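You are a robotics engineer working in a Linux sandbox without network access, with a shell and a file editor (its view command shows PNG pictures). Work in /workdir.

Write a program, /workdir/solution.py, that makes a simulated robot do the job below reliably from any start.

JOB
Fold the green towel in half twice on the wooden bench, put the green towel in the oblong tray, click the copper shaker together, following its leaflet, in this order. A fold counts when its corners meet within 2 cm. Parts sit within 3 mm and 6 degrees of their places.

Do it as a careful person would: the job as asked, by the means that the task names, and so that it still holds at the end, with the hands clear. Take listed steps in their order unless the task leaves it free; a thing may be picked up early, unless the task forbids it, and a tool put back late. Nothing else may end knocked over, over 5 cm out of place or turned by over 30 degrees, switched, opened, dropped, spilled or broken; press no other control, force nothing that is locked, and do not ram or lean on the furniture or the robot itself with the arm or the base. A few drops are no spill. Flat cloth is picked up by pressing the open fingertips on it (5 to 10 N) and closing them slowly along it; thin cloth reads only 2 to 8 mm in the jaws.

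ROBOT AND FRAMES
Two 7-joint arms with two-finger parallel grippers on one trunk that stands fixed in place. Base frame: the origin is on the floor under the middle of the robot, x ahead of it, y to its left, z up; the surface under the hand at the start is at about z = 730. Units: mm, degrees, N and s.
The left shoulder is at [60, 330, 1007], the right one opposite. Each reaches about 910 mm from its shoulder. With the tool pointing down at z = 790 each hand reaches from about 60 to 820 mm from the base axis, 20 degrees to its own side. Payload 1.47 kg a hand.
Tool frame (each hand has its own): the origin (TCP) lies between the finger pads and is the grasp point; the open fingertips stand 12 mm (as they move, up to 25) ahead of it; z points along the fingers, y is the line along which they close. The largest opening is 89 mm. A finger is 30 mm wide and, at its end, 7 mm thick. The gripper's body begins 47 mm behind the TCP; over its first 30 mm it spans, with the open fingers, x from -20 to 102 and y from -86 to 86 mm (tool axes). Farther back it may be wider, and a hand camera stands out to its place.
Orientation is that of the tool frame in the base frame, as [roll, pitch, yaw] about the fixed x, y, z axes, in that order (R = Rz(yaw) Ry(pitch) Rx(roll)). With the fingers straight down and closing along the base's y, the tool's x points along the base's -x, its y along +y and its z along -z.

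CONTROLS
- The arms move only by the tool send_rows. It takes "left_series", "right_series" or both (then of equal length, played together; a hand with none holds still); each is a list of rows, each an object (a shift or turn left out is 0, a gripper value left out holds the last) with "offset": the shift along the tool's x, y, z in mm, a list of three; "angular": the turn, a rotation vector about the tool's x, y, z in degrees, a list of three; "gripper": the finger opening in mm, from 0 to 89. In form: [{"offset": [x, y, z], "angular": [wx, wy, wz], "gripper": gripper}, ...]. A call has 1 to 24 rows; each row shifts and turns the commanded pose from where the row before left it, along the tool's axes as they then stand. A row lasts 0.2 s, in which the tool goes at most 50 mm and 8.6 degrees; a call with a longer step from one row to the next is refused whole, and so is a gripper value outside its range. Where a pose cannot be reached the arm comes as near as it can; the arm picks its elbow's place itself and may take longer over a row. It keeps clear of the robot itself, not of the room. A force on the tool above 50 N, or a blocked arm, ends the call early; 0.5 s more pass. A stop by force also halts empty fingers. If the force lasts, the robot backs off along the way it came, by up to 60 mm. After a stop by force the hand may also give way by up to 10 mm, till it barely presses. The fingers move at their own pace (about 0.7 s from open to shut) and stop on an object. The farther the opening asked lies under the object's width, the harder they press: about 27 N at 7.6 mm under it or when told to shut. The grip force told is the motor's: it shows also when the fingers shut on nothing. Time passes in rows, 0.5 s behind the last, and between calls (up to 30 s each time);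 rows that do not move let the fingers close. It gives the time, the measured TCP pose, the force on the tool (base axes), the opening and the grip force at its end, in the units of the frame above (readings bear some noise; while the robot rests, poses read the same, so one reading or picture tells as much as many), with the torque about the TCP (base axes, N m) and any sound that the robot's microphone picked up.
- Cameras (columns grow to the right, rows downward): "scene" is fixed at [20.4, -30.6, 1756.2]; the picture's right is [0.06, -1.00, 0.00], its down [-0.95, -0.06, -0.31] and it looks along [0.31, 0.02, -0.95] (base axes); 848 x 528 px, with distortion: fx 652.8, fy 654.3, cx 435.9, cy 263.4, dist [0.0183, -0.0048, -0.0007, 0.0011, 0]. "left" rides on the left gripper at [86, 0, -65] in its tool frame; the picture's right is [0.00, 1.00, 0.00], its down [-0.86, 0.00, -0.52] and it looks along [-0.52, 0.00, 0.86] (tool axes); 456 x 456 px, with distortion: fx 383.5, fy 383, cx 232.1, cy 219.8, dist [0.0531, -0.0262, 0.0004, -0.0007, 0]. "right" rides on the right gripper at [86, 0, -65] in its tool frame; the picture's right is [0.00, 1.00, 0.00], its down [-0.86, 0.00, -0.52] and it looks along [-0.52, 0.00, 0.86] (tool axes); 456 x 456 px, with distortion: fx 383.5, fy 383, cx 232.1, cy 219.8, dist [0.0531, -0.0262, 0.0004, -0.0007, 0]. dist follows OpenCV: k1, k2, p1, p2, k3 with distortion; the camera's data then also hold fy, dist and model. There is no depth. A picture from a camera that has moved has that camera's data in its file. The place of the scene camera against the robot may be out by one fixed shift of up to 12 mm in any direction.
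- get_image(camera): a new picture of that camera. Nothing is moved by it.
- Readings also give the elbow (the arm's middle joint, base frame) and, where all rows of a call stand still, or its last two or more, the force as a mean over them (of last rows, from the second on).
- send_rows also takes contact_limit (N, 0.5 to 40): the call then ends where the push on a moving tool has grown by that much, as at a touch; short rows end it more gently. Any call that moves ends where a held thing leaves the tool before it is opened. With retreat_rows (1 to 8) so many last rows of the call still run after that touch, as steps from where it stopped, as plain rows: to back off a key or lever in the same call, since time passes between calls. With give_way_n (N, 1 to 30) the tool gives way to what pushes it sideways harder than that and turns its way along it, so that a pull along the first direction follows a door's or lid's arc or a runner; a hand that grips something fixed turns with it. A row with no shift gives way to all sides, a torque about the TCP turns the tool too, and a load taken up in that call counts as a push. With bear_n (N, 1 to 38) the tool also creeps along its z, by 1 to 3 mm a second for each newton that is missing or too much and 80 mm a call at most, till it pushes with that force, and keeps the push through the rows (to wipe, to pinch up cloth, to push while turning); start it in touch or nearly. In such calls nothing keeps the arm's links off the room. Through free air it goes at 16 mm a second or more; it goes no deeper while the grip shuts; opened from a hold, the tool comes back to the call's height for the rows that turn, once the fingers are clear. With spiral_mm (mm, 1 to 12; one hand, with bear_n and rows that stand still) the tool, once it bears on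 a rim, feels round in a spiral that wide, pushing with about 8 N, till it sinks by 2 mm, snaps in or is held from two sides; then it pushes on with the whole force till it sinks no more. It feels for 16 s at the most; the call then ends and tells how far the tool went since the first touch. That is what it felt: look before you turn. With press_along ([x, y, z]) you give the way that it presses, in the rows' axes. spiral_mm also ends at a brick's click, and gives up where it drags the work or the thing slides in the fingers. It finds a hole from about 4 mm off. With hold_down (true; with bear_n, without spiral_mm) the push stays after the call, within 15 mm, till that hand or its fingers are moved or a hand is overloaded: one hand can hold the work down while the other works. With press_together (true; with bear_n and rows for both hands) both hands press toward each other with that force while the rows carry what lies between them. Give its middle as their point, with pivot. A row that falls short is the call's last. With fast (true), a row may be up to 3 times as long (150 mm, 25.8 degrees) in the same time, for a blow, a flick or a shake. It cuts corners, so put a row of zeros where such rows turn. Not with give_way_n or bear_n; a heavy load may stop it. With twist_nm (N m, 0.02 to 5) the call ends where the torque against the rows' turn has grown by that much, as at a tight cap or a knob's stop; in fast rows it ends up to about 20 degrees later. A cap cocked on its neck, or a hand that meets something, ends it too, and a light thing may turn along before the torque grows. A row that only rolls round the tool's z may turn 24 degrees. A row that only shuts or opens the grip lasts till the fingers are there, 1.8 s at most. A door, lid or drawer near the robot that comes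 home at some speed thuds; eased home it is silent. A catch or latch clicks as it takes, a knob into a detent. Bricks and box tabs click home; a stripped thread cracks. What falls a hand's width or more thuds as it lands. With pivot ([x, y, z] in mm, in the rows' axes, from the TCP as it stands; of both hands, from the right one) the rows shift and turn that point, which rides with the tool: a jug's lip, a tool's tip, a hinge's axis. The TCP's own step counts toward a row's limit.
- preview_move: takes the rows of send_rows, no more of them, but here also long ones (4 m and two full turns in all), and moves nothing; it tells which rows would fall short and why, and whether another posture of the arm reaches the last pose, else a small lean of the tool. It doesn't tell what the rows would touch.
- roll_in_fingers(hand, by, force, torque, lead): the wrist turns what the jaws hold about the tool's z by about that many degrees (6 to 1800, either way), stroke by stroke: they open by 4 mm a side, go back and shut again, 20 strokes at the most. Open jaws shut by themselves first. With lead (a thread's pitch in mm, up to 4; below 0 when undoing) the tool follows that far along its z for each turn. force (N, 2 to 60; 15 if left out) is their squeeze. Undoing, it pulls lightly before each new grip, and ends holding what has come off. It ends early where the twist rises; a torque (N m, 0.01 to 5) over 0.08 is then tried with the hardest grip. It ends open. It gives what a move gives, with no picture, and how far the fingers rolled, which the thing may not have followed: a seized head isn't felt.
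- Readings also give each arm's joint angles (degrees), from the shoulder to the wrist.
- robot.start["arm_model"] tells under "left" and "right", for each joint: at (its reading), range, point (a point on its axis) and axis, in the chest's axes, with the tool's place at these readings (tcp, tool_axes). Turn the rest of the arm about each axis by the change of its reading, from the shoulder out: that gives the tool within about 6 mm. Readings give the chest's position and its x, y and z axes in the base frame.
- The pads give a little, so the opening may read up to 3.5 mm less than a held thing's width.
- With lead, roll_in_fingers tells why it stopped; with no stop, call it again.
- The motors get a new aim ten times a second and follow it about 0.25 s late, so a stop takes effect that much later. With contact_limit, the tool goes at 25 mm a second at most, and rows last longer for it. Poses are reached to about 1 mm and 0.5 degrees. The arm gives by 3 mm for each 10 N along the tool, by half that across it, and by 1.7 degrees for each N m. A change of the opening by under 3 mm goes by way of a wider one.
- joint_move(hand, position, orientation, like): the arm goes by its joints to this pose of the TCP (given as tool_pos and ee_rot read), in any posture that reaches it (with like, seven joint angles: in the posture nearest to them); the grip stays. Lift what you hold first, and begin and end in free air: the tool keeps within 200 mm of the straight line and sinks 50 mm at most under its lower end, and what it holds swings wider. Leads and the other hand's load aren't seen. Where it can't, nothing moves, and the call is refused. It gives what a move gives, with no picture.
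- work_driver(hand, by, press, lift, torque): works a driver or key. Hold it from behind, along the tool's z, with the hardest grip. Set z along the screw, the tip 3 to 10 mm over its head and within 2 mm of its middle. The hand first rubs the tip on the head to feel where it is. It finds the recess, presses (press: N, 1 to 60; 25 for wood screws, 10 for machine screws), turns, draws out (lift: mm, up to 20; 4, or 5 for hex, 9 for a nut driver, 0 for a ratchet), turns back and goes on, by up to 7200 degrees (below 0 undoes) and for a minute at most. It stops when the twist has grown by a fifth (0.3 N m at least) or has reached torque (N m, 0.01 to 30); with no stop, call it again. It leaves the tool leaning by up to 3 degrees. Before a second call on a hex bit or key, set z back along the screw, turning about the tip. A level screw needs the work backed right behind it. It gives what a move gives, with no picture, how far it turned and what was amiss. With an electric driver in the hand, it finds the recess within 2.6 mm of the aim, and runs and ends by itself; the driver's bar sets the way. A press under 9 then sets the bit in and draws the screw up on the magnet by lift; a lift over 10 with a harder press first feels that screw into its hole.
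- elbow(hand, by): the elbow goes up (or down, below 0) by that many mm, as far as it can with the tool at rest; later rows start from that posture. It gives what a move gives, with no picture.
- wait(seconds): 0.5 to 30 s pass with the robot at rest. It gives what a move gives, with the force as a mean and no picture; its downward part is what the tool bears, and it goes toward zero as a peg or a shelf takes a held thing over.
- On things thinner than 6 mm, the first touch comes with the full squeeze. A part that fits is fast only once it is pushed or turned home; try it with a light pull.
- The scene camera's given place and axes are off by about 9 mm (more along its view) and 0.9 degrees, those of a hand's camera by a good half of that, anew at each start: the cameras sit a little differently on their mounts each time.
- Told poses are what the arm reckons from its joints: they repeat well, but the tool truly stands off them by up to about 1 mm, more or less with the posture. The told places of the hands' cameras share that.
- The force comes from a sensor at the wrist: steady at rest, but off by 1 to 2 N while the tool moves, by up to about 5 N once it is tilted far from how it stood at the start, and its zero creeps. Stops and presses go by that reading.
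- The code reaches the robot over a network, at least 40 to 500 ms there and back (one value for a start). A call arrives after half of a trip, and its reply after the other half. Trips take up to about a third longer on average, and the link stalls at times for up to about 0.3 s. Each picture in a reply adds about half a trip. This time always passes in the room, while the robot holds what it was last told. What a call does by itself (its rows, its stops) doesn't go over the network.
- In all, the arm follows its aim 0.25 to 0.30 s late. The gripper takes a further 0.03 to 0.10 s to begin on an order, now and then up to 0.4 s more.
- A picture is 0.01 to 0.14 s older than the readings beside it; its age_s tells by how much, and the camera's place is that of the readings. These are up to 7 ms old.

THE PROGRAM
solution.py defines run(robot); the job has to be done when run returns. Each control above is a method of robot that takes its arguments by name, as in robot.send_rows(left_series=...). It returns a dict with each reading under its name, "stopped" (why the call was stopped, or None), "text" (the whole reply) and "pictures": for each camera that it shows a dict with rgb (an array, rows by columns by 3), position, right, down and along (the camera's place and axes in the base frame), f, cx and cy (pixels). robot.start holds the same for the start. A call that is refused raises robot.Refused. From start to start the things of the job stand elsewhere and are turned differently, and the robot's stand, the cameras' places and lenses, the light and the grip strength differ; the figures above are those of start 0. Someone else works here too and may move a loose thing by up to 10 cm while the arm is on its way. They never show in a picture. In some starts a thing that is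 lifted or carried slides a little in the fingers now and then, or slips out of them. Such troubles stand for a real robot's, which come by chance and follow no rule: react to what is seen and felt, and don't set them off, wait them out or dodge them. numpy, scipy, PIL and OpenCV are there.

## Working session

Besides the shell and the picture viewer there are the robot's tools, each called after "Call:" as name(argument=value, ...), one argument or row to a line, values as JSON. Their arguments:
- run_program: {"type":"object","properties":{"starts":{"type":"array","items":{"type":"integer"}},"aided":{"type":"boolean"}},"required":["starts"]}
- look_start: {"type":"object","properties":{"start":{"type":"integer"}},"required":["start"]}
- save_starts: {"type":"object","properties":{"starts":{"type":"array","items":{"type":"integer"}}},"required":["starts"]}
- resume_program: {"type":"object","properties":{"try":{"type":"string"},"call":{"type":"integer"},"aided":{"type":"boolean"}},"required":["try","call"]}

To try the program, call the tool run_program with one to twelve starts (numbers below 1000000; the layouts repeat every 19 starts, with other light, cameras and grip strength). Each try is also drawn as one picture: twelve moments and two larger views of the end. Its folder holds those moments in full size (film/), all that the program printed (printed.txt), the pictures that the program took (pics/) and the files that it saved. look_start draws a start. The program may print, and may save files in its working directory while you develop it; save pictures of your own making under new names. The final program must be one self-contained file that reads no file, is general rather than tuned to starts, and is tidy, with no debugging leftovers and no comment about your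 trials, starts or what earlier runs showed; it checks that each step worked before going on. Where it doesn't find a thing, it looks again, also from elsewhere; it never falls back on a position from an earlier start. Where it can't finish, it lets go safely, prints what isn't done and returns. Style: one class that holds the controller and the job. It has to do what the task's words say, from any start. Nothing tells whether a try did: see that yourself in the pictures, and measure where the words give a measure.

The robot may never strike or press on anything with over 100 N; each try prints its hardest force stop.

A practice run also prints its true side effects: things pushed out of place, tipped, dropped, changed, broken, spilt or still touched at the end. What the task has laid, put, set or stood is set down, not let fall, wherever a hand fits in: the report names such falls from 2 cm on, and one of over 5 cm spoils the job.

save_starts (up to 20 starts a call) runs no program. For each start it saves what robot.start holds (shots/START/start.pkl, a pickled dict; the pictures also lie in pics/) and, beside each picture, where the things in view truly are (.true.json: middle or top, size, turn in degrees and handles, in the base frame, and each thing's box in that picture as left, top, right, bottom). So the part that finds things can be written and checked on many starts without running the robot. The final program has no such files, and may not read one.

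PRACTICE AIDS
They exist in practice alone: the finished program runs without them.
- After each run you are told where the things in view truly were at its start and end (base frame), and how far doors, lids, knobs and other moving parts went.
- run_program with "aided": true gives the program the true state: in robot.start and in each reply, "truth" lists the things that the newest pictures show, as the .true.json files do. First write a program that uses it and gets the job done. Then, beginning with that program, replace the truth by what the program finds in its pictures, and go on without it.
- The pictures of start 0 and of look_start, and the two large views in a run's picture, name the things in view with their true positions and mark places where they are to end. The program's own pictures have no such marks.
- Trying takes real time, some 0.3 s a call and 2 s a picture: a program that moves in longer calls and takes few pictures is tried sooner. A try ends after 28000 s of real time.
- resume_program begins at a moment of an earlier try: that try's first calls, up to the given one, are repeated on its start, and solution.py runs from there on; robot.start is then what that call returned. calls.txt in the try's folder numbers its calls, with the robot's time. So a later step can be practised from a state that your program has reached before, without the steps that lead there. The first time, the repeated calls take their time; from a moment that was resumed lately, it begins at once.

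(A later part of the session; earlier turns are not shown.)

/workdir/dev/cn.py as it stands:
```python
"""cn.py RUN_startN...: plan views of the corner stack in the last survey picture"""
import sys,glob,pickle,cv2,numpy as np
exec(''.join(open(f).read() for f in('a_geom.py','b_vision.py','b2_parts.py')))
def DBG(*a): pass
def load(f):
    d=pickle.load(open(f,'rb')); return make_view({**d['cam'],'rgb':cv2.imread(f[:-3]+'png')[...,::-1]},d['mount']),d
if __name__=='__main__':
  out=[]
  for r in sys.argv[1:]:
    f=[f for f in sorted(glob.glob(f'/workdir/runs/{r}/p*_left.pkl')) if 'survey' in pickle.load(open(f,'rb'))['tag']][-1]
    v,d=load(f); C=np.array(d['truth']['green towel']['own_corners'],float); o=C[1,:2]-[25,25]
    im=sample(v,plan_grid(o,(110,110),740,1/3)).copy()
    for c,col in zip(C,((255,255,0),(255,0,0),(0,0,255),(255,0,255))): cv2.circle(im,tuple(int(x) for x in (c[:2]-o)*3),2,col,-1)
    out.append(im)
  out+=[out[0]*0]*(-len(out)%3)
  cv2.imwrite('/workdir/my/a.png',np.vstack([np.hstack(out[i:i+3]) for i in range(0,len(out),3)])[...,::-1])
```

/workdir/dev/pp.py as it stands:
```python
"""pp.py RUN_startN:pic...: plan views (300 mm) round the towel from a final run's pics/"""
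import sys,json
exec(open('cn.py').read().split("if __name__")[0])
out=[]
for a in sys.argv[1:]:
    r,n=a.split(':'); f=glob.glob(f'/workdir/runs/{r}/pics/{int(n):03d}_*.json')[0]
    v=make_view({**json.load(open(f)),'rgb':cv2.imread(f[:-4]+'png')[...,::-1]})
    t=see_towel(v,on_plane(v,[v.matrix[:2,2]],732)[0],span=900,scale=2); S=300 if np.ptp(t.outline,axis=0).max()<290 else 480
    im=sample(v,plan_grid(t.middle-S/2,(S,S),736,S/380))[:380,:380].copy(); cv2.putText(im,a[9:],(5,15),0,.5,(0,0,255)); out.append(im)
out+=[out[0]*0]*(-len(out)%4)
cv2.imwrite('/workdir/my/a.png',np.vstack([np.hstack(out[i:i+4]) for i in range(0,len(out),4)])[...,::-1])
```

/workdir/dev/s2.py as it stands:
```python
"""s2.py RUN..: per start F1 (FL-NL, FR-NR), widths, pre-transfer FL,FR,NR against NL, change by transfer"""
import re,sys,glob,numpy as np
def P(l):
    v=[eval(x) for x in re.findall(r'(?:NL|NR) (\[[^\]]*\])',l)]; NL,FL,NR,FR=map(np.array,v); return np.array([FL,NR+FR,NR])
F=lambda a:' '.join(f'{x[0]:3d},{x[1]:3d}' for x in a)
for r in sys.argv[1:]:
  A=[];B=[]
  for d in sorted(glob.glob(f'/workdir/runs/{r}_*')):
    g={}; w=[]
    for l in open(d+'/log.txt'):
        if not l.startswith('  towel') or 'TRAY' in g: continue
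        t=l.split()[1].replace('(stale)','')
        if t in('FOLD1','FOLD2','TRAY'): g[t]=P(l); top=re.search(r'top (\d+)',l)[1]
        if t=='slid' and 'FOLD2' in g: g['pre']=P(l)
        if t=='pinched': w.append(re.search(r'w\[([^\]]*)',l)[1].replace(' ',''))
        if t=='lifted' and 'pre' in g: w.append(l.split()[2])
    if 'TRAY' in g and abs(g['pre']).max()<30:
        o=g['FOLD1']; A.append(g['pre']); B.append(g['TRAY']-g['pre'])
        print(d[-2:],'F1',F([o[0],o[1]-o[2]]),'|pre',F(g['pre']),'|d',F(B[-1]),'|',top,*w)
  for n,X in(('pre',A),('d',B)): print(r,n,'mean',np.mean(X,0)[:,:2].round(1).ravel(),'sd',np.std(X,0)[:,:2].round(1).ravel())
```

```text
truly, at the start (base frame, mm): green towel middle [520.0, 128.0, 731.0], its own corners [[692.0, 332.0, 731.0], [393.0, 355.0, 731.0], [356.0, -66.0, 731.0], [654.0, -89.0, 732.0]], 100% lying open; wooden bench top [599.0, -151.0, 730.0], turned 90.0 degrees; shaker boot middle [495.0, -143.0, 739.0], turned -98.0 degrees; shaker tin middle [571.0, -295.0, 774.0], turned -179.0 degrees; strainer middle [394.0, -156.0, 737.0], turned -144.0 degrees; shaker dome middle [632.0, -202.0, 751.0], turned 68.0 degrees; shaker cap middle [486.0, -279.0, 739.0], turned -117.0 degrees; blue box inner wall middle [478.0, -351.0, 731.0], turned to 0.0 degrees (shut 90.0, open 0.0); oblong tray middle [474.0, 460.0, 740.0], turned -91.0 degrees; blue box wall top middle [478.0, -378.0, 731.0], turned to -0.0 degrees (shut 90.0, open 0.0); blue box front wall middle [478.0, -405.0, 731.0], turned to -0.0 degrees (shut 90.0, open 0.0); blue box right front ear middle [363.0, -404.0, 731.0], turned to -0.0 degrees (shut 90.0, open 0.0); brandy middle [662.0, -329.0, 739.0], turned -90.0 degrees; blue box left front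 ear middle [594.0, -404.0, 731.0], turned to -0.0 degrees (shut 90.0, open 0.0); shaker leaflet middle [802.0, -70.0, 863.0], turned -90.0 degrees; curacao middle [662.0, -434.0, 739.0], turned -90.0 degrees
truly, at the end (base frame, mm): green towel middle [475.0, 457.0, 741.0], its own corners [[369.0, 397.0, 737.0], [376.0, 399.0, 735.0], [373.0, 398.0, 743.0], [366.0, 396.0, 739.0]], 24% lying open; wooden bench top [599.0, -151.0, 730.0], turned 90.0 degrees; tray top [474.0, 460.0, 734.0], turned -91.0 degrees; shaker boot middle [498.0, -142.0, 739.0], turned -98.0 degrees; shaker tin middle [499.0, -142.0, 778.0], turned -179.0 degrees; shaker dome middle [499.0, -142.0, 833.0], turned 68.0 degrees; shaker cap middle [499.0, -142.0, 853.0], turned -61.0 degrees; blue box right side middle [363.0, -516.0, 731.0], turned to 0.0 degrees (shut 90.0, open 0.0); blue box right front ear middle [363.0, -404.0, 731.0], turned to -0.0 degrees (shut 90.0, open 0.0); blue box right back ear middle [363.0, -626.0, 731.0], turned to 0.0 degrees (shut 90.0, open 0.0); oblong tray middle [474.0, 460.0, 740.0], turned -91.0 degrees; blue box middle [478.0, -516.0, 731.0], turned -180.0 degrees; blue box front wall middle [478.0, -405.0, 731.0], turned to -0.0 degrees (shut 90.0, open 0.0); blue box wall top middle [478.0, -378.0, 731.0], turned to -0.0 degrees (shut 90.0, open 0.0); blue box inner wall middle [478.0, -351.0, 731.0], turned to 0.0 degrees (shut 90.0, open 0.0); ring handle middle [455.0, 680.0, 760.0], turned 90.0 degrees
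truly, parts that move: blue box inner wall turns from 90 (shut) to 0 (open) degrees: 0 at the start, 0 to 0 on the way, 0 at the end; blue box wall top turns from 90 (shut) to 0 (open) degrees: -0 at the start, -0 to -0 on the way, -0 at the end; blue box front wall turns from 90 (shut) to 0 (open) degrees: -0 at the start, -0 to -0 on the way, -0 at the end; blue box right front ear turns from 90 (shut) to 0 (open) degrees: -0 at the start, -0 to -0 on the way, -0 at the end; blue box left front ear turns from 90 (shut) to 0 (open) degrees: -0 at the start, -0 to -0 on the way, -0 at the end; blue box right side turns from 90 (shut) to 0 (open) degrees: 0 at the start, 0 to 0 on the way, 0 at the end; blue box right back ear turns from 90 (shut) to 0 (open) degrees: 0 at the start, 0 to 0 on the way, 0 at the end; blue box back wall turns from 90 (shut) to 0 (open) degrees: -0 at the start, -0 to -0 on the way, -0 at the end

start 141: the program ran to its end; ended at 516 s after 268 calls; force stops 0; side effects: none; picture: runs/113_start141/film.png
truly, at the start (base frame, mm): green towel middle [605.0, -71.0, 731.0], its own corners [[763.0, 144.0, 731.0], [462.0, 147.0, 731.0], [454.0, -276.0, 731.0], [754.0, -279.0, 732.0]], 100% lying open; wooden bench top [699.0, -351.0, 730.0], turned 90.0 degrees; shaker boot middle [582.0, -407.0, 739.0], turned -4.0 degrees; shaker tin middle [494.0, -433.0, 774.0], turned 82.0 degrees; strainer middle [498.0, -350.0, 737.0], turned -172.0 degrees; shaker dome middle [674.0, -408.0, 751.0], turned 83.0 degrees; shaker cap middle [574.0, -480.0, 739.0], turned -71.0 degrees; oblong tray middle [581.0, 280.0, 740.0], turned -90.0 degrees
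truly, at the end (base frame, mm): green towel middle [583.0, 281.0, 740.0], its own corners [[477.0, 217.0, 737.0], [480.0, 221.0, 735.0], [485.0, 215.0, 744.0], [478.0, 214.0, 739.0]], 24% lying open; wooden bench top [699.0, -351.0, 730.0], turned 90.0 degrees; tray top [581.0, 280.0, 734.0], turned -90.0 degrees; shaker boot middle [585.0, -407.0, 739.0], turned -4.0 degrees; shaker tin middle [586.0, -407.0, 778.0], turned 82.0 degrees; shaker dome middle [586.0, -407.0, 833.0], turned 79.0 degrees; shaker cap middle [586.0, -407.0, 853.0], turned -46.0 degrees; blue box right front ear middle [463.0, -604.0, 731.0], turned to -0.0 degrees (shut 90.0, open 0.0); ring handle middle [555.0, 480.0, 760.0], turned 90.0 degrees; cover ring middle [555.0, 555.0, 736.0], turned 90.0 degrees; blue box inner wall middle [578.0, -551.0, 731.0], turned to 0.0 degrees (shut 90.0, open 0.0); blue box right side middle [463.0, -716.0, 731.0], turned to 0.0 degrees (shut 90.0, open 0.0); blue box wall top middle [578.0, -578.0, 731.0], turned to -0.0 degrees (shut 90.0, open 0.0); blue box front wall middle [578.0, -605.0, 731.0], turned to -0.0 degrees (shut 90.0, open 0.0)
truly, parts that move: blue box right front ear turns from 90 (shut) to 0 (open) degrees: -0 at the start, -0 to -0 on the way, -0 at the end; blue box inner wall turns from 90 (shut) to 0 (open) degrees: 0 at the start, 0 to 0 on the way, 0 at the end; blue box right side turns from 90 (shut) to 0 (open) degrees: 0 at the start, 0 to 0 on the way, 0 at the end; blue box wall top turns from 90 (shut) to 0 (open) degrees: -0 at the start, -0 to -0 on the way, -0 at the end; blue box front wall turns from 90 (shut) to 0 (open) degrees: -0 at the start, -0 to -0 on the way, -0 at the end; blue box left front ear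 turns from 90 (shut) to 0 (open) degrees: -0 at the start, -0 to -0 on the way, -0 at the end; blue box left side turns from 90 (shut) to 0 (open) degrees: 0 at the start, 0 to 0 on the way, 0 at the end

start 142: the program ran to its end; ended at 319 s after 166 calls; force stops 0; side effects: none; picture: runs/113_start142/film.png
truly, at the start (base frame, mm): green towel middle [534.0, 84.0, 731.0], its own corners [[697.0, 295.0, 731.0], [397.0, 305.0, 731.0], [378.0, -117.0, 731.0], [678.0, -127.0, 732.0]], 100% lying open; wooden bench top [649.0, -201.0, 730.0], turned 90.0 degrees; tray top [559.0, 409.0, 734.0], turned -90.0 degrees; shaker boot middle [574.0, -214.0, 739.0], turned 88.0 degrees; shaker tin middle [545.0, -310.0, 774.0], turned -145.0 degrees; strainer middle [430.0, -239.0, 737.0], turned 93.0 degrees; shaker dome middle [692.0, -240.0, 751.0], turned 143.0 degrees; shaker cap middle [414.0, -318.0, 739.0], turned 138.0 degrees; blue box inner wall middle [528.0, -401.0, 731.0], turned to 0.0 degrees (shut 90.0, open 0.0); blue box right front ear middle [413.0, -454.0, 731.0], turned to -0.0 degrees (shut 90.0, open 0.0); blue box wall top middle [528.0, -428.0, 731.0], turned to -0.0 degrees (shut 90.0, open 0.0); blue box front wall middle [528.0, -455.0, 731.0], turned to -0.0 degrees (shut 90.0, open 0.0)
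truly, at the end (base frame, mm): green towel middle [573.0, 435.0, 745.0], its own corners [[458.0, 395.0, 735.0], [496.0, 318.0, 735.0], [503.0, 388.0, 744.0], [471.0, 404.0, 737.0]], 27% lying open; wooden bench top [649.0, -201.0, 730.0], turned 90.0 degrees; tray top [560.0, 409.0, 734.0], turned -90.0 degrees; shaker boot middle [574.0, -214.0, 739.0], turned 88.0 degrees; shaker tin middle [545.0, -310.0, 774.0], turned -145.0 degrees; strainer middle [430.0, -239.0, 737.0], turned 93.0 degrees; shaker dome middle [692.0, -240.0, 751.0], turned 143.0 degrees; shaker cap middle [414.0, -318.0, 739.0], turned 138.0 degrees; blue box right front ear middle [413.0, -454.0, 731.0], turned to -0.0 degrees (shut 90.0, open 0.0); blue box right side middle [413.0, -566.0, 731.0], turned to 0.0 degrees (shut 90.0, open 0.0); blue box front wall middle [528.0, -455.0, 731.0], turned to -0.0 degrees (shut 90.0, open 0.0); blue box wall top middle [528.0, -428.0, 731.0], turned to -0.0 degrees (shut 90.0, open 0.0); ring handle middle [505.0, 630.0, 760.0], turned 90.0 degrees; blue box right back ear middle [413.0, -676.0, 731.0], turned to 0.0 degrees (shut 90.0, open 0.0); blue box inner wall middle [528.0, -401.0, 731.0], turned to 0.0 degrees (shut 90.0, open 0.0); blue box middle [528.0, -566.0, 731.0], turned -180.0 degrees
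truly, parts that move: blue box inner wall turns from 90 (shut) to 0 (open) degrees: 0 at the start, 0 to 0 on the way, 0 at the end; blue box right front ear turns from 90 (shut) to 0 (open) degrees: -0 at the start, -0 to -0 on the way, -0 at the end; blue box wall top turns from 90 (shut) to 0 (open) degrees: -0 at the start, -0 to -0 on the way, -0 at the end; blue box front wall turns from 90 (shut) to 0 (open) degrees: -0 at the start, -0 to -0 on the way, -0 at the end; blue box right side turns from 90 (shut) to 0 (open) degrees: 0 at the start, 0 to 0 on the way, 0 at the end; blue box right back ear turns from 90 (shut) to 0 (open) degrees: 0 at the start, 0 to 0 on the way, 0 at the end; blue box back wall turns from 90 (shut) to 0 (open) degrees: -0 at the start, -0 to -0 on the way, -0 at the end; blue box left front ear turns from 90 (shut) to 0 (open) degrees: -0 at the start, -0 to -0 on the way, -0 at the end
Stopped, as the towel does not lie inside the tray. Not done: putting it in the tray, clicking the shaker together.

start 143: the program ran to its end; ended at 462 s after 256 calls; force stops 0; side effects: none; picture: runs/113_start143/film.png
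truly, at the start (base frame, mm): green towel middle [451.0, 96.0, 731.0], its own corners [[603.0, 313.0, 731.0], [307.0, 310.0, 734.0], [302.0, -111.0, 731.0], [602.0, -110.0, 732.0]], 100% lying open; wooden bench top [549.0, -201.0, 730.0], turned 90.0 degrees; tray top [432.0, 408.0, 734.0], turned -91.0 degrees; shaker boot middle [479.0, -192.0, 739.0], turned -111.0 degrees; shaker tin middle [436.0, -315.0, 774.0], turned -77.0 degrees; strainer middle [346.0, -190.0, 737.0], turned 67.0 degrees; shaker dome middle [568.0, -259.0, 751.0], turned -180.0 degrees; shaker cap middle [281.0, -282.0, 739.0], turned -101.0 degrees; blue box inner wall middle [428.0, -401.0, 731.0], turned to 0.0 degrees (shut 90.0, open 0.0); blue box wall top middle [428.0, -428.0, 731.0], turned to -0.0 degrees (shut 90.0, open 0.0); blue box front wall middle [428.0, -455.0, 731.0], turned to -0.0 degrees (shut 90.0, open 0.0); brandy middle [612.0, -380.0, 739.0], turned -90.0 degrees; blue box right front ear middle [313.0, -454.0, 731.0], turned to -0.0 degrees (shut 90.0, open 0.0); blue box left front ear middle [544.0, -454.0, 731.0], turned to -0.0 degrees (shut 90.0, open 0.0); shaker leaflet middle [752.0, -120.0, 863.0], turned -90.0 degrees
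truly, at the end (base frame, mm): green towel middle [434.0, 429.0, 741.0], its own corners [[331.0, 371.0, 735.0], [340.0, 368.0, 735.0], [322.0, 374.0, 744.0], [323.0, 370.0, 735.0]], 25% lying open; wooden bench top [549.0, -201.0, 730.0], turned 90.0 degrees; tray top [433.0, 429.0, 734.0], turned -92.0 degrees; shaker boot middle [481.0, -192.0, 739.0], turned -110.0 degrees; shaker tin middle [482.0, -192.0, 778.0], turned -77.0 degrees; shaker dome middle [482.0, -192.0, 833.0], turned -180.0 degrees; shaker cap middle [482.0, -192.0, 853.0], turned -101.0 degrees; blue box right front ear middle [313.0, -454.0, 731.0], turned to -0.0 degrees (shut 90.0, open 0.0); blue box right side middle [313.0, -566.0, 731.0], turned to 0.0 degrees (shut 90.0, open 0.0); blue box front wall middle [428.0, -455.0, 731.0], turned to -0.0 degrees (shut 90.0, open 0.0); oblong tray middle [433.0, 429.0, 740.0], turned -92.0 degrees; blue box wall top middle [428.0, -428.0, 731.0], turned to -0.0 degrees (shut 90.0, open 0.0); blue box inner wall middle [428.0, -401.0, 731.0], turned to 0.0 degrees (shut 90.0, open 0.0); ring handle middle [405.0, 630.0, 760.0], turned 90.0 degrees; blue box middle [428.0, -566.0, 731.0], turned -180.0 degrees; blue box right back ear middle [313.0, -676.0, 731.0], turned to 0.0 degrees (shut 90.0, open 0.0)
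truly, parts that move: blue box inner wall turns from 90 (shut) to 0 (open) degrees: 0 at the start, 0 to 0 on the way, 0 at the end; blue box wall top turns from 90 (shut) to 0 (open) degrees: -0 at the start, -0 to -0 on the way, -0 at the end; blue box front wall turns from 90 (shut) to 0 (open) degrees: -0 at the start, -0 to -0 on the way, -0 at the end; blue box right front ear turns from 90 (shut) to 0 (open) degrees: -0 at the start, -0 to -0 on the way, -0 at the end; blue box left front ear turns from 90 (shut) to 0 (open) degrees: -0 at the start, -0 to -0 on the way, -0 at the end; blue box right side turns from 90 (shut) to 0 (open) degrees: 0 at the start, 0 to 0 on the way, 0 at the end; blue box right back ear turns from 90 (shut) to 0 (open) degrees: 0 at the start, 0 to 0 on the way, 0 at the end; blue box back wall turns from 90 (shut) to 0 (open) degrees: -0 at the start, -0 to -0 on the way, -0 at the end

start 144: the program ran to its end; ended at 415 s after 227 calls; force stops 0; side effects: none; picture: runs/113_start144/film.png
truly, at the start (base frame, mm): green towel middle [455.0, 79.0, 731.0], its own corners [[613.0, 294.0, 731.0], [312.0, 297.0, 731.0], [304.0, -126.0, 731.0], [604.0, -129.0, 732.0]], 100% lying open; wooden bench top [549.0, -201.0, 730.0], turned 90.0 degrees; tray top [468.0, 415.0, 734.0], turned -89.0 degrees; shaker boot middle [399.0, -235.0, 739.0], turned 20.0 degrees; shaker tin middle [576.0, -190.0, 774.0], turned -179.0 degrees; strainer middle [301.0, -185.0, 737.0], turned -153.0 degrees; shaker dome middle [519.0, -306.0, 751.0], turned 52.0 degrees; shaker cap middle [339.0, -308.0, 739.0], turned 168.0 degrees; blue box inner wall middle [428.0, -401.0, 731.0], turned to 0.0 degrees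 (shut 90.0, open 0.0); blue box wall top middle [428.0, -428.0, 731.0], turned to -0.0 degrees (shut 90.0, open 0.0); blue box front wall middle [428.0, -455.0, 731.0], turned to -0.0 degrees (shut 90.0, open 0.0); brandy middle [612.0, -380.0, 739.0], turned -90.0 degrees; blue box right front ear middle [313.0, -454.0, 731.0], turned to -0.0 degrees (shut 90.0, open 0.0); blue box left front ear middle [544.0, -454.0, 731.0], turned to -0.0 degrees (shut 90.0, open 0.0); shaker leaflet middle [750.0, -113.0, 863.0], turned -90.0 degrees; curacao middle [612.0, -485.0, 739.0], turned -90.0 degrees
truly, at the end (base frame, mm): green towel middle [467.0, 416.0, 740.0], its own corners [[365.0, 347.0, 738.0], [370.0, 348.0, 735.0], [374.0, 345.0, 743.0], [366.0, 344.0, 740.0]], 25% lying open; wooden bench top [549.0, -201.0, 730.0], turned 90.0 degrees; tray top [468.0, 415.0, 734.0], turned -89.0 degrees; shaker boot middle [401.0, -234.0, 739.0], turned 20.0 degrees; shaker tin middle [402.0, -233.0, 778.0], turned -179.0 degrees; shaker dome middle [402.0, -233.0, 833.0], turned 53.0 degrees; shaker cap middle [402.0, -233.0, 853.0], turned 168.0 degrees; blue box right front ear middle [313.0, -454.0, 731.0], turned to -0.0 degrees (shut 90.0, open 0.0); blue box right side middle [313.0, -566.0, 731.0], turned to 0.0 degrees (shut 90.0, open 0.0); blue box front wall middle [428.0, -455.0, 731.0], turned to -0.0 degrees (shut 90.0, open 0.0); blue box wall top middle [428.0, -428.0, 731.0], turned to -0.0 degrees (shut 90.0, open 0.0); blue box inner wall middle [428.0, -401.0, 731.0], turned to 0.0 degrees (shut 90.0, open 0.0); ring handle middle [405.0, 630.0, 760.0], turned 90.0 degrees; blue box middle [428.0, -566.0, 731.0], turned -180.0 degrees; oblong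 tray middle [468.0, 415.0, 740.0], turned -89.0 degrees; blue box right back ear middle [313.0, -676.0, 731.0], turned to 0.0 degrees (shut 90.0, open 0.0)
truly, parts that move: blue box inner wall turns from 90 (shut) to 0 (open) degrees: 0 at the start, 0 to 0 on the way, 0 at the end; blue box wall top turns from 90 (shut) to 0 (open) degrees: -0 at the start, -0 to -0 on the way, -0 at the end; blue box front wall turns from 90 (shut) to 0 (open) degrees: -0 at the start, -0 to -0 on the way, -0 at the end; blue box right front ear turns from 90 (shut) to 0 (open) degrees: -0 at the start, -0 to -0 on the way, -0 at the end; blue box left front ear turns from 90 (shut) to 0 (open) degrees: -0 at the start, -0 to -0 on the way, -0 at the end; blue box right side turns from 90 (shut) to 0 (open) degrees: 0 at the start, 0 to 0 on the way, 0 at the end; blue box right back ear turns from 90 (shut) to 0 (open) degrees: 0 at the start, 0 to 0 on the way, 0 at the end; blue box back wall turns from 90 (shut) to 0 (open) degrees: -0 at the start, -0 to -0 on the way, -0 at the end

start 145: the program ran to its end; ended at 459 s after 241 calls; force stops 0; side effects: none; picture: runs/113_start145/film.png
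truly, at the start (base frame, mm): green towel middle [628.0, -33.0, 731.0], its own corners [[782.0, 183.0, 731.0], [483.0, 182.0, 731.0], [481.0, -240.0, 731.0], [780.0, -237.0, 737.0]], 100% lying open; wooden bench top [699.0, -301.0, 730.0], turned 90.0 degrees; tray top [627.0, 312.0, 734.0], turned -92.0 degrees; shaker boot middle [593.0, -331.0, 739.0], turned -48.0 degrees; shaker tin middle [471.0, -272.0, 774.0], turned -22.0 degrees; strainer middle [492.0, -374.0, 737.0], turned 16.0 degrees; shaker dome middle [708.0, -354.0, 751.0], turned 151.0 degrees; shaker cap middle [629.0, -422.0, 739.0], turned -102.0 degrees; blue box inner wall middle [578.0, -501.0, 731.0], turned to 0.0 degrees (shut 90.0, open 0.0); blue box right front ear middle [462.0, -554.0, 731.0], turned to -0.0 degrees (shut 90.0, open 0.0); blue box wall top middle [578.0, -528.0, 731.0], turned to -0.0 degrees (shut 90.0, open 0.0); blue box front wall middle [578.0, -556.0, 731.0], turned to -0.0 degrees (shut 90.0, open 0.0); blue box right side middle [462.0, -666.0, 731.0], turned to 0.0 degrees (shut 90.0, open 0.0); blue box left front ear middle [694.0, -554.0, 731.0], turned to -0.0 degrees (shut 90.0, open 0.0); brandy middle [762.0, -480.0, 739.0], turned -90.0 degrees
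truly, at the end (base frame, mm): green towel middle [628.0, 314.0, 742.0], its own corners [[520.0, 261.0, 736.0], [526.0, 259.0, 735.0], [526.0, 256.0, 741.0], [520.0, 256.0, 739.0]], 24% lying open; wooden bench top [699.0, -301.0, 730.0], turned 90.0 degrees; tray top [627.0, 312.0, 734.0], turned -92.0 degrees; shaker boot middle [594.0, -331.0, 739.0], turned -49.0 degrees; shaker tin middle [595.0, -331.0, 778.0], turned -23.0 degrees; shaker dome middle [595.0, -331.0, 833.0], turned 151.0 degrees; shaker cap middle [595.0, -331.0, 853.0], turned -108.0 degrees; blue box right front ear middle [462.0, -554.0, 731.0], turned to -0.0 degrees (shut 90.0, open 0.0); ring handle middle [555.0, 530.0, 760.0], turned 90.0 degrees; blue box right side middle [462.0, -666.0, 731.0], turned to 0.0 degrees (shut 90.0, open 0.0); blue box inner wall middle [578.0, -501.0, 731.0], turned to 0.0 degrees (shut 90.0, open 0.0); cover ring middle [555.0, 605.0, 736.0], turned 90.0 degrees; blue box wall top middle [578.0, -528.0, 731.0], turned to -0.0 degrees (shut 90.0, open 0.0); blue box front wall middle [578.0, -556.0, 731.0], turned to -0.0 degrees (shut 90.0, open 0.0)
truly, parts that move: blue box inner wall turns from 90 (shut) to 0 (open) degrees: 0 at the start, 0 to 0 on the way, 0 at the end; blue box right front ear turns from 90 (shut) to 0 (open) degrees: -0 at the start, -0 to -0 on the way, -0 at the end; blue box wall top turns from 90 (shut) to 0 (open) degrees: -0 at the start, -0 to -0 on the way, -0 at the end; blue box front wall turns from 90 (shut) to 0 (open) degrees: -0 at the start, -0 to -0 on the way, -0 at the end; blue box right side turns from 90 (shut) to 0 (open) degrees: 0 at the start, 0 to 0 on the way, 0 at the end; blue box left front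 ear turns from 90 (shut) to 0 (open) degrees: -0 at the start, -0 to -0 on the way, -0 at the end; blue box left side turns from 90 (shut) to 0 (open) degrees: 0 at the start, 0 to 0 on the way, 0 at the end

start 146: the program ran to its end; ended at 406 s after 225 calls; force stops 0; side effects: none; picture: runs/113_start146/film.png
truly, at the start (base frame, mm): green towel middle [610.0, -12.0, 731.0], its own corners [[770.0, 201.0, 731.0], [470.0, 207.0, 731.0], [457.0, -216.0, 731.0], [757.0, -221.0, 732.0]], 100% lying open; wooden bench top [699.0, -301.0, 730.0], turned 90.0 degrees; tray top [557.0, 325.0, 734.0], turned -92.0 degrees; shaker boot middle [616.0, -306.0, 739.0], turned -133.0 degrees; shaker tin middle [642.0, -427.0, 774.0], turned -114.0 degrees; strainer middle [518.0, -367.0, 737.0], turned -82.0 degrees; shaker dome middle [738.0, -315.0, 751.0], turned 172.0 degrees; shaker cap middle [448.0, -403.0, 739.0], turned 95.0 degrees; blue box right front ear middle [462.0, -554.0, 731.0], turned to -0.0 degrees (shut 90.0, open 0.0); blue box inner wall middle [578.0, -501.0, 731.0], turned to 0.0 degrees (shut 90.0, open 0.0); blue box wall top middle [578.0, -528.0, 731.0], turned to -0.0 degrees (shut 90.0, open 0.0); blue box front wall middle [578.0, -556.0, 731.0], turned to -0.0 degrees (shut 90.0, open 0.0); blue box right side middle [462.0, -666.0, 731.0], turned to 0.0 degrees (shut 90.0, open 0.0); blue box left front ear middle [694.0, -554.0, 731.0], turned to -0.0 degrees (shut 90.0, open 0.0); blue box middle [578.0, -666.0, 731.0], turned 180.0 degrees; brandy middle [762.0, -480.0, 739.0], turned -90.0 degrees
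truly, at the end (base frame, mm): green towel middle [560.0, 327.0, 741.0], its own corners [[455.0, 264.0, 736.0], [458.0, 268.0, 735.0], [459.0, 263.0, 742.0], [453.0, 262.0, 739.0]], 25% lying open; wooden bench top [699.0, -301.0, 730.0], turned 90.0 degrees; tray top [557.0, 325.0, 734.0], turned -92.0 degrees; shaker boot middle [619.0, -305.0, 739.0], turned -134.0 degrees; shaker tin middle [620.0, -305.0, 778.0], turned -113.0 degrees; shaker dome middle [620.0, -305.0, 833.0], turned 172.0 degrees; shaker cap middle [620.0, -305.0, 853.0], turned 95.0 degrees; blue box right front ear middle [462.0, -554.0, 731.0], turned to -0.0 degrees (shut 90.0, open 0.0); ring handle middle [555.0, 530.0, 760.0], turned 90.0 degrees; blue box right side middle [462.0, -666.0, 731.0], turned to 0.0 degrees (shut 90.0, open 0.0); blue box inner wall middle [578.0, -501.0, 731.0], turned to 0.0 degrees (shut 90.0, open 0.0); blue box wall top middle [578.0, -528.0, 731.0], turned to -0.0 degrees (shut 90.0, open 0.0); cover ring middle [555.0, 605.0, 736.0], turned 90.0 degrees; blue box front wall middle [578.0, -556.0, 731.0], turned to -0.0 degrees (shut 90.0, open 0.0); oblong tray middle [557.0, 325.0, 740.0], turned -92.0 degrees
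truly, parts that move: blue box right front ear turns from 90 (shut) to 0 (open) degrees: -0 at the start, -0 to -0 on the way, -0 at the end; blue box inner wall turns from 90 (shut) to 0 (open) degrees: 0 at the start, 0 to 0 on the way, 0 at the end; blue box wall top turns from 90 (shut) to 0 (open) degrees: -0 at the start, -0 to -0 on the way, -0 at the end; blue box front wall turns from 90 (shut) to 0 (open) degrees: -0 at the start, -0 to -0 on the way, -0 at the end; blue box right side turns from 90 (shut) to 0 (open) degrees: 0 at the start, 0 to 0 on the way, 0 at the end; blue box left front ear turns from 90 (shut) to 0 (open) degrees: -0 at the start, -0 to -0 on the way, -0 at the end; blue box left side turns from 90 (shut) to 0 (open) degrees: 0 at the start, 0 to 0 on the way, 0 at the end; blue box right back ear turns from 90 (shut) to 0 (open) degrees: 0 at the start, 0 to 0 on the way, 0 at the end

start 147: the program ran to its end; ended at 513 s after 257 calls; force stops 0; side effects: none; picture: runs/113_start147/film.png
truly, at the start (base frame, mm): green towel middle [457.0, 92.0, 731.0], its own corners [[616.0, 305.0, 731.0], [316.0, 311.0, 731.0], [305.0, -112.0, 731.0], [604.0, -117.0, 732.0]], 100% lying open; wooden bench top [549.0, -201.0, 730.0], turned 90.0 degrees; tray top [491.0, 415.0, 734.0], turned -89.0 degrees; shaker boot middle [418.0, -222.0, 739.0], turned -20.0 degrees; shaker tin middle [519.0, -294.0, 774.0], turned 166.0 degrees; strainer middle [425.0, -321.0, 737.0], turned 69.0 degrees; shaker dome middle [523.0, -195.0, 751.0], turned -98.0 degrees; shaker cap middle [303.0, -345.0, 739.0], turned -48.0 degrees; blue box inner wall middle [428.0, -401.0, 731.0], turned to 0.0 degrees (shut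 90.0, open 0.0); blue box wall top middle [428.0, -428.0, 731.0], turned to -0.0 degrees (shut 90.0, open 0.0); brandy middle [612.0, -380.0, 739.0], turned -90.0 degrees; blue box front wall middle [428.0, -455.0, 731.0], turned to -0.0 degrees (shut 90.0, open 0.0); blue box left front ear middle [544.0, -454.0, 731.0], turned to -0.0 degrees (shut 90.0, open 0.0); curacao middle [612.0, -485.0, 739.0], turned -90.0 degrees; blue box right front ear middle [313.0, -454.0, 731.0], turned to -0.0 degrees (shut 90.0, open 0.0); blue box middle [428.0, -566.0, 731.0], turned -180.0 degrees
truly, at the end (base frame, mm): green towel middle [495.0, 420.0, 740.0], its own corners [[390.0, 353.0, 737.0], [392.0, 354.0, 735.0], [399.0, 352.0, 743.0], [393.0, 350.0, 740.0]], 25% lying open; wooden bench top [549.0, -201.0, 730.0], turned 90.0 degrees; tray top [491.0, 415.0, 734.0], turned -89.0 degrees; shaker boot middle [421.0, -222.0, 739.0], turned -19.0 degrees; shaker tin middle [422.0, -222.0, 778.0], turned 166.0 degrees; shaker dome middle [422.0, -222.0, 833.0], turned -110.0 degrees; shaker cap middle [422.0, -222.0, 853.0], turned -48.0 degrees; blue box right front ear middle [313.0, -454.0, 731.0], turned to -0.0 degrees (shut 90.0, open 0.0); blue box right side middle [313.0, -566.0, 731.0], turned to 0.0 degrees (shut 90.0, open 0.0); blue box front wall middle [428.0, -455.0, 731.0], turned to -0.0 degrees (shut 90.0, open 0.0); blue box wall top middle [428.0, -428.0, 731.0], turned to -0.0 degrees (shut 90.0, open 0.0); blue box inner wall middle [428.0, -401.0, 731.0], turned to 0.0 degrees (shut 90.0, open 0.0); ring handle middle [405.0, 630.0, 760.0], turned 90.0 degrees; blue box middle [428.0, -566.0, 731.0], turned -180.0 degrees; oblong tray middle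 [491.0, 415.0, 740.0], turned -89.0 degrees; blue box right back ear middle [313.0, -676.0, 731.0], turned to 0.0 degrees (shut 90.0, open 0.0)
truly, parts that move: blue box inner wall turns from 90 (shut) to 0 (open) degrees: 0 at the start, 0 to 0 on the way, 0 at the end; blue box wall top turns from 90 (shut) to 0 (open) degrees: -0 at the start, -0 to -0 on the way, -0 at the end; blue box front wall turns from 90 (shut) to 0 (open) degrees: -0 at the start, -0 to -0 on the way, -0 at the end; blue box left front ear turns from 90 (shut) to 0 (open) degrees: -0 at the start, -0 to -0 on the way, -0 at the end; blue box right front ear turns from 90 (shut) to 0 (open) degrees: -0 at the start, -0 to -0 on the way, -0 at the end; blue box right side turns from 90 (shut) to 0 (open) degrees: 0 at the start, 0 to 0 on the way, 0 at the end; blue box right back ear turns from 90 (shut) to 0 (open) degrees: 0 at the start, 0 to 0 on the way, 0 at the end; blue box back wall turns from 90 (shut) to 0 (open) degrees: -0 at the start, -0 to -0 on the way, -0 at the end

start 148: the program ran to its end; ended at 409 s after 226 calls; force stops 0; side effects: none; picture: runs/113_start148/film.png
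truly, at the start (base frame, mm): green towel middle [585.0, 38.0, 731.0], its own corners [[743.0, 253.0, 731.0], [443.0, 256.0, 731.0], [434.0, -167.0, 731.0], [734.0, -170.0, 732.0]], 100% lying open; wooden bench top [649.0, -251.0, 730.0], turned 90.0 degrees; tray top [575.0, 367.0, 734.0], turned -90.0 degrees; shaker boot middle [668.0, -314.0, 739.0], turned 39.0 degrees; shaker tin middle [548.0, -342.0, 774.0], turned -168.0 degrees; strainer middle [408.0, -224.0, 737.0], turned 83.0 degrees; shaker dome middle [670.0, -219.0, 751.0], turned 97.0 degrees; shaker cap middle [475.0, -356.0, 739.0], turned -156.0 degrees; blue box inner wall middle [528.0, -451.0, 731.0], turned to 0.0 degrees (shut 90.0, open 0.0); blue box wall top middle [528.0, -478.0, 731.0], turned to -0.0 degrees (shut 90.0, open 0.0); blue box front wall middle [528.0, -505.0, 731.0], turned to -0.0 degrees (shut 90.0, open 0.0); blue box right front ear middle [413.0, -504.0, 731.0], turned to -0.0 degrees (shut 90.0, open 0.0); brandy middle [712.0, -429.0, 739.0], turned -90.0 degrees; blue box left front ear middle [644.0, -504.0, 731.0], turned to -0.0 degrees (shut 90.0, open 0.0); oblong tray middle [575.0, 367.0, 740.0], turned -90.0 degrees; curacao middle [712.0, -534.0, 739.0], turned -90.0 degrees
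truly, at the end (base frame, mm): green towel middle [579.0, 354.0, 740.0], its own corners [[474.0, 291.0, 737.0], [480.0, 294.0, 735.0], [477.0, 289.0, 744.0], [476.0, 281.0, 737.0]], 26% lying open; wooden bench top [649.0, -251.0, 730.0], turned 90.0 degrees; tray top [576.0, 370.0, 734.0], turned -91.0 degrees; shaker boot middle [670.0, -314.0, 739.0], turned 40.0 degrees; shaker tin middle [672.0, -315.0, 778.0], turned -167.0 degrees; shaker dome middle [672.0, -315.0, 833.0], turned 97.0 degrees; shaker cap middle [672.0, -315.0, 853.0], turned -156.0 degrees; blue box right front ear middle [413.0, -504.0, 731.0], turned to -0.0 degrees (shut 90.0, open 0.0); blue box right side middle [413.0, -616.0, 731.0], turned to 0.0 degrees (shut 90.0, open 0.0); ring handle middle [505.0, 580.0, 760.0], turned 90.0 degrees; blue box wall top middle [528.0, -478.0, 731.0], turned to -0.0 degrees (shut 90.0, open 0.0); blue box inner wall middle [528.0, -451.0, 731.0], turned to 0.0 degrees (shut 90.0, open 0.0); blue box front wall middle [528.0, -505.0, 731.0], turned to -0.0 degrees (shut 90.0, open 0.0); blue box middle [528.0, -616.0, 731.0], turned -180.0 degrees; cover ring middle [505.0, 655.0, 736.0], turned 90.0 degrees; blue box right back ear middle [413.0, -726.0, 731.0], turned to 0.0 degrees (shut 90.0, open 0.0)
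truly, parts that move: blue box inner wall turns from 90 (shut) to 0 (open) degrees: 0 at the start, 0 to 0 on the way, 0 at the end; blue box wall top turns from 90 (shut) to 0 (open) degrees: -0 at the start, -0 to -0 on the way, -0 at the end; blue box front wall turns from 90 (shut) to 0 (open) degrees: -0 at the start, -0 to -0 on the way, -0 at the end; blue box right front ear turns from 90 (shut) to 0 (open) degrees: -0 at the start, -0 to -0 on the way, -0 at the end; blue box left front ear turns from 90 (shut) to 0 (open) degrees: -0 at the start, -0 to -0 on the way, -0 at the end; blue box right side turns from 90 (shut) to 0 (open) degrees: 0 at the start, 0 to 0 on the way, 0 at the end; blue box right back ear turns from 90 (shut) to 0 (open) degrees: 0 at the start, 0 to 0 on the way, 0 at the end; blue box left side turns from 90 (shut) to 0 (open) degrees: 0 at the start, 0 to 0 on the way, 0 at the end
```

```bash
cd /workdir/dev; ls ../runs/113_start142/pics | grep png | tr '\n' ' '; cat ../runs/113_start142/calls.txt | awk '{printf "%s:%s:%s ", $1,$2,substr($4,1,3)}'; python3 s2.py 103; python3 s2.py 097
```

```text
000_left.png 000_right.png 000_scene.png 005_scene.png 007_left.png 010_left.png 012_left.png 015_left.png 019_right.png 022_right.png 024_right.png 027_right.png 029_right.png 032_right.png 035_right.png 048_right.png 058_left.png 059_right.png 073_left.png 080_scene.png 082_scene.png 106_left.png 109_left.png 119_left.png 141_left.png 143_left.png 155_left.png 157_left.png 177_left.png 179_left.png 198_left.png 200_left.png 1:0.8:sen 2:3.8:joi 3:7.0:joi 4:7.0:get 5:9.7:joi 6:9.8:get 7:15.0:joi 8:15.3:get 9:17.5:joi 10:17.6:get 11:20.4:joi 12:20.4:get 13:22.5:joi 14:26.0:joi 15:26.1:get 16:31.3:joi 17:31.3:get 18:35.5:joi 19:35.6:get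 20:38.4:joi 21:38.5:get 22:41.3:joi 23:41.4:get 24:44.2:joi 25:44.3:get 26:51.1:joi 27:51.2:get 28:54.4:joi 29:56.3:joi 30:58.2:sen 31:60.6:sen 32:61.6:sen 33:63.4:sen 34:65.4:joi 35:66.8:sen 36:69.9:joi 37:70.0:get 38:73.4:joi 39:75.4:joi 40:77.8:sen 41:80.2:sen 42:83.3:sen 43:87.1:sen 44:87.2:get 45:87.3:get 46:89.0:sen 47:91.7:sen 48:93.5:sen 49:95.9:sen 50:100.5:sen 51:101.7:sen 52:103.1:sen 53:105.1:joi 54:106.5:sen 55:110.0:joi 56:110.1:get 57:112.2:joi 58:114.3:sen 59:116.7:sen 60:119.9:sen 61:120.0:get 62:122.1:sen 63:122.2:get 64:126.5:sen 65:127.9:sen 66:130.6:sen 67:132.4:sen 68:134.8:sen 69:138.9:sen 70:140.5:sen 71:142.1:sen 72:144.5:sen 73:148.6:sen 74:149.6:sen 75:151.6:sen 76:154.1:sen 77:158.1:sen 78:159.2:sen 79:160.1:sen 80:161.6:sen 81:163.1:sen 82:164.6:joi 83:164.7:get 84:166.8:joi 85:166.9:get 86:169.7:joi 87:172.3:sen 88:174.7:sen 89:178.0:sen 90:181.2:sen 91:182.8:sen 92:184.3:sen 93:185.8:joi 94:185.8:get 95:187.3:joi 96:189.2:sen 97:191.6:sen 98:195.8:sen 99:197.7:sen 100:203.1:sen 101:204.6:sen 102:206.4:sen 103:209.0:sen 104:209.9:sen 105:212.5:joi 106:214.3:sen 107:216.8:sen 108:217.6:sen 109:220.0:sen 110:222.5:sen 111:225.2:joi 112:225.2:get 113:226.6:joi 114:226.7:get 115:228.6:joi 116:230.4:sen 117:232.9:sen 118:237.3:sen 119:238.9:sen 120:240.4:sen 121:243.0:sen 122:244.4:sen 123:246.0:sen 124:247.6:joi 125:247.7:get 126:249.0:joi 127:249.1:get 128:251.1:joi 129:252.9:sen 130:255.3:sen 131:260.0:sen 132:261.6:sen 133:262.8:sen 134:264.7:sen 135:267.3:sen 136:268.3:sen 137:270.8:joi 138:272.6:sen 139:275.1:sen 140:275.9:sen 141:277.5:sen 142:279.1:sen 143:281.8:joi 144:281.9:get 145:283.2:joi 146:283.3:get 147:285.3:joi 148:287.1:sen 149:289.6:sen 150:293.8:sen 151:295.5:sen 152:296.4:sen 153:298.2:sen 154:300.8:sen 155:301.6:sen 156:304.2:joi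 157:306.1:sen 158:308.5:sen 159:309.3:sen 160:311.0:sen 161:312.8:sen 162:315.6:joi 163:315.7:get 164:317.0:joi 165:317.0:get 166:319.1:joi 00 F1 -11, -4  -2,  4 |pre   2,-11  -1,-18   6,-17 |d  -3, 11  -4, 16  -3, 16 | 779 3.2,3.2 6.5 10.9 w10.9
01 F1  -8,  0  -8,  7 |pre  -1,-10  -1,-10   7, -4 |d  -7, 10  -6,  9  -7,  1 | 774 2.9,2.9 7.5 9.6 w5.6
02 F1  -6,  2  -4,  8 |pre  -2, -6  -3, -5   3, -1 |d  -2,  5  -1,  3   1, -1 | 776 2.8,2.4 7.2 10.0 w9.2
03 F1  -6,  0  -4,  7 |pre   0, -6  -2, -6   5, -3 |d  -3,  7  -2,  6  -1,  4 | 773 3.1,4.7 6.2 10.9 w10.9
04 F1  -2,  2  -3,  8 |pre  -1, -3  -3, -5  12, -5 |d  -7, 25  -7, 27  -7, 24 | 785 4.4,2.8 11.2 11.2 10.8 3.2 6.8 w4.8
05 F1  -4,  0   2,  5 |pre  -2, -5 -13, -6  -1, -8 |d   2, 12   3, 13   4, 10 | 786 2.7,2.7 10.3 6.8 6.5 w4.2
06 F1  -8, -2  -2,  6 |pre   2, -9  -3, -8   3, -7 |d  -3,  7  -2,  5  -1,  4 | 779 3.6,3.3 8.9 11.6 w10.9
07 F1  -4,  2  -5,  9 |pre  -2, -4  -2, -5   3,  0 |d   0, -1   1, -1   1, -3 | 771 2.4,2.4 7.2 9.1 w6.7
08 F1  -4,  0  -1,  7 |pre   0, -4  -4, -2   3, -1 |d  -1,  4  -4, 11  -6, 17 | 773 2.9,2.9 6.4 11.5 w11.5
09 F1 -10, -3   0,  3 |pre   2,-10   1,-16   7,-13 |d  -4,  9  -3, 12  -3, 11 | 772 2.9,3.2 3.6 11.6 w11.2
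98 F1  -7,  1  -6,  8 |pre  -2, -7  -3, -8   5, -4 |d  -3,  4  -2,  4  -2,  2 | 777 3.6,2.9 6.5 12.0 w12.0
99 F1 -13, -1  -4,  4 |pre   0,-13  -6,-13   2,-12 |d  -2, 12  -1, 13  -1, 12 | 782 3.2,2.9 6.5 7.2 w6.8
103 pre mean [-0.3 -7.3 -3.3 -8.5  4.6 -6.2] sd [1.5 3.1 3.3 4.7 3.1 5.1]
103 d mean [-2.8  8.8 -2.3  9.8 -2.1  8.1] sd [2.5 6.1 2.7 7.  3.2 7.9]
84 F1  -3,  2  -6, 10 |pre  -3, -3  -3, -4   7, -4 |d  -3,  5  -5,  6  -3,  7 | 772 4.8,3.6 9.6 5.2 10.8 w9.6
85 F1  -6,  1  -4,  7 |pre  -1, -7  -5, -7   0, -4 |d  -2,  8   0,  9   4,  7 | 786 2.7,2.7 6.6 12.1 w11.7
87 F1  -7,  1  -9,  8 |pre  -2, -7  -5,-14   1, -7 |d  -6, 15  -1, 10   5, 13 | 770 2.7,2.7 6.3 10.7 w10.5
89 F1  -6, -2   1,  5 |pre   2, -6  -4, -5  -1, -4 |d  -2,  4  -1,  2   0,  1 | 783 2.9,3.2 7.2 11.2 w10.8
90 F1 -14, -6  -1,  2 |pre   4,-14  -8,-23   5,-22 |d  -3, 14   9,  5   8,  7 | 777 2.9,2.9 4.3 8.9 w6.5
91 F1  -6,  0  -2,  6 |pre   0, -6  -2,  4   2,  1 |d  -4,  5  -3,  2  -3,  3 | 772 4.5,3.6 6.7 11.2 w11.2
92 F1  -9, -3  -1,  4 |pre   2, -9  -8,-13   1, -9 |d  -4,  8  -1,  6   0,  5 | 776 2.7,2.7 4.5 7.5 w5.1
93 F1  -7,  0  -5,  8 |pre  -1, -7  -2,-10   3, -7 |d  -3,  4  -2,  6   1,  5 | 766 3.1,2.7 6.5 13.9 w13.3
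94 F1  -5,  2  -5,  8 |pre  -1, -4  -6, -6  -2, -2 |d  -3,  2   0,  3  -3, 19 | 772 2.6,2.3 7.6 10.9 w10.9
95 F1  -7,  0  -7,  7 |pre  -1, -7  -1,-13   7, -9 |d  -3, 13   1, 12   5, 10 | 776 4.1,3.2 6.5 11.1 w10.8
96 F1  -8,  0  -8,  8 |pre  -1, -9   0,-13   7, -7 |d  -2,  6   2,  8   2,  7 | 783 2.9,2.9 6.8 6.8 w6.0
97 F1  -8, -2  -3,  6 |pre   1, -7  -3, -8   3, -6 |d  -3,  4   0,  4   2,  2 | 776 2.8,2.8 6.0 11.6 w10.8
097 pre mean [-0.1 -7.2 -3.9 -9.3  2.8 -6.7] sd [1.9 2.6 2.5 6.4 3.  5.4]
097 d mean [-3.2  7.3 -0.1  6.1  1.5  7.2] sd [1.1 4.2 3.3 3.  3.4 4.8]
```

```bash
cd /workdir/dev; R=113_start142; python3 pp.py $R:35 $R:48 $R:73 $R:106 $R:119 $R:141 $R:155 $R:177
```

```text
(no output)
```

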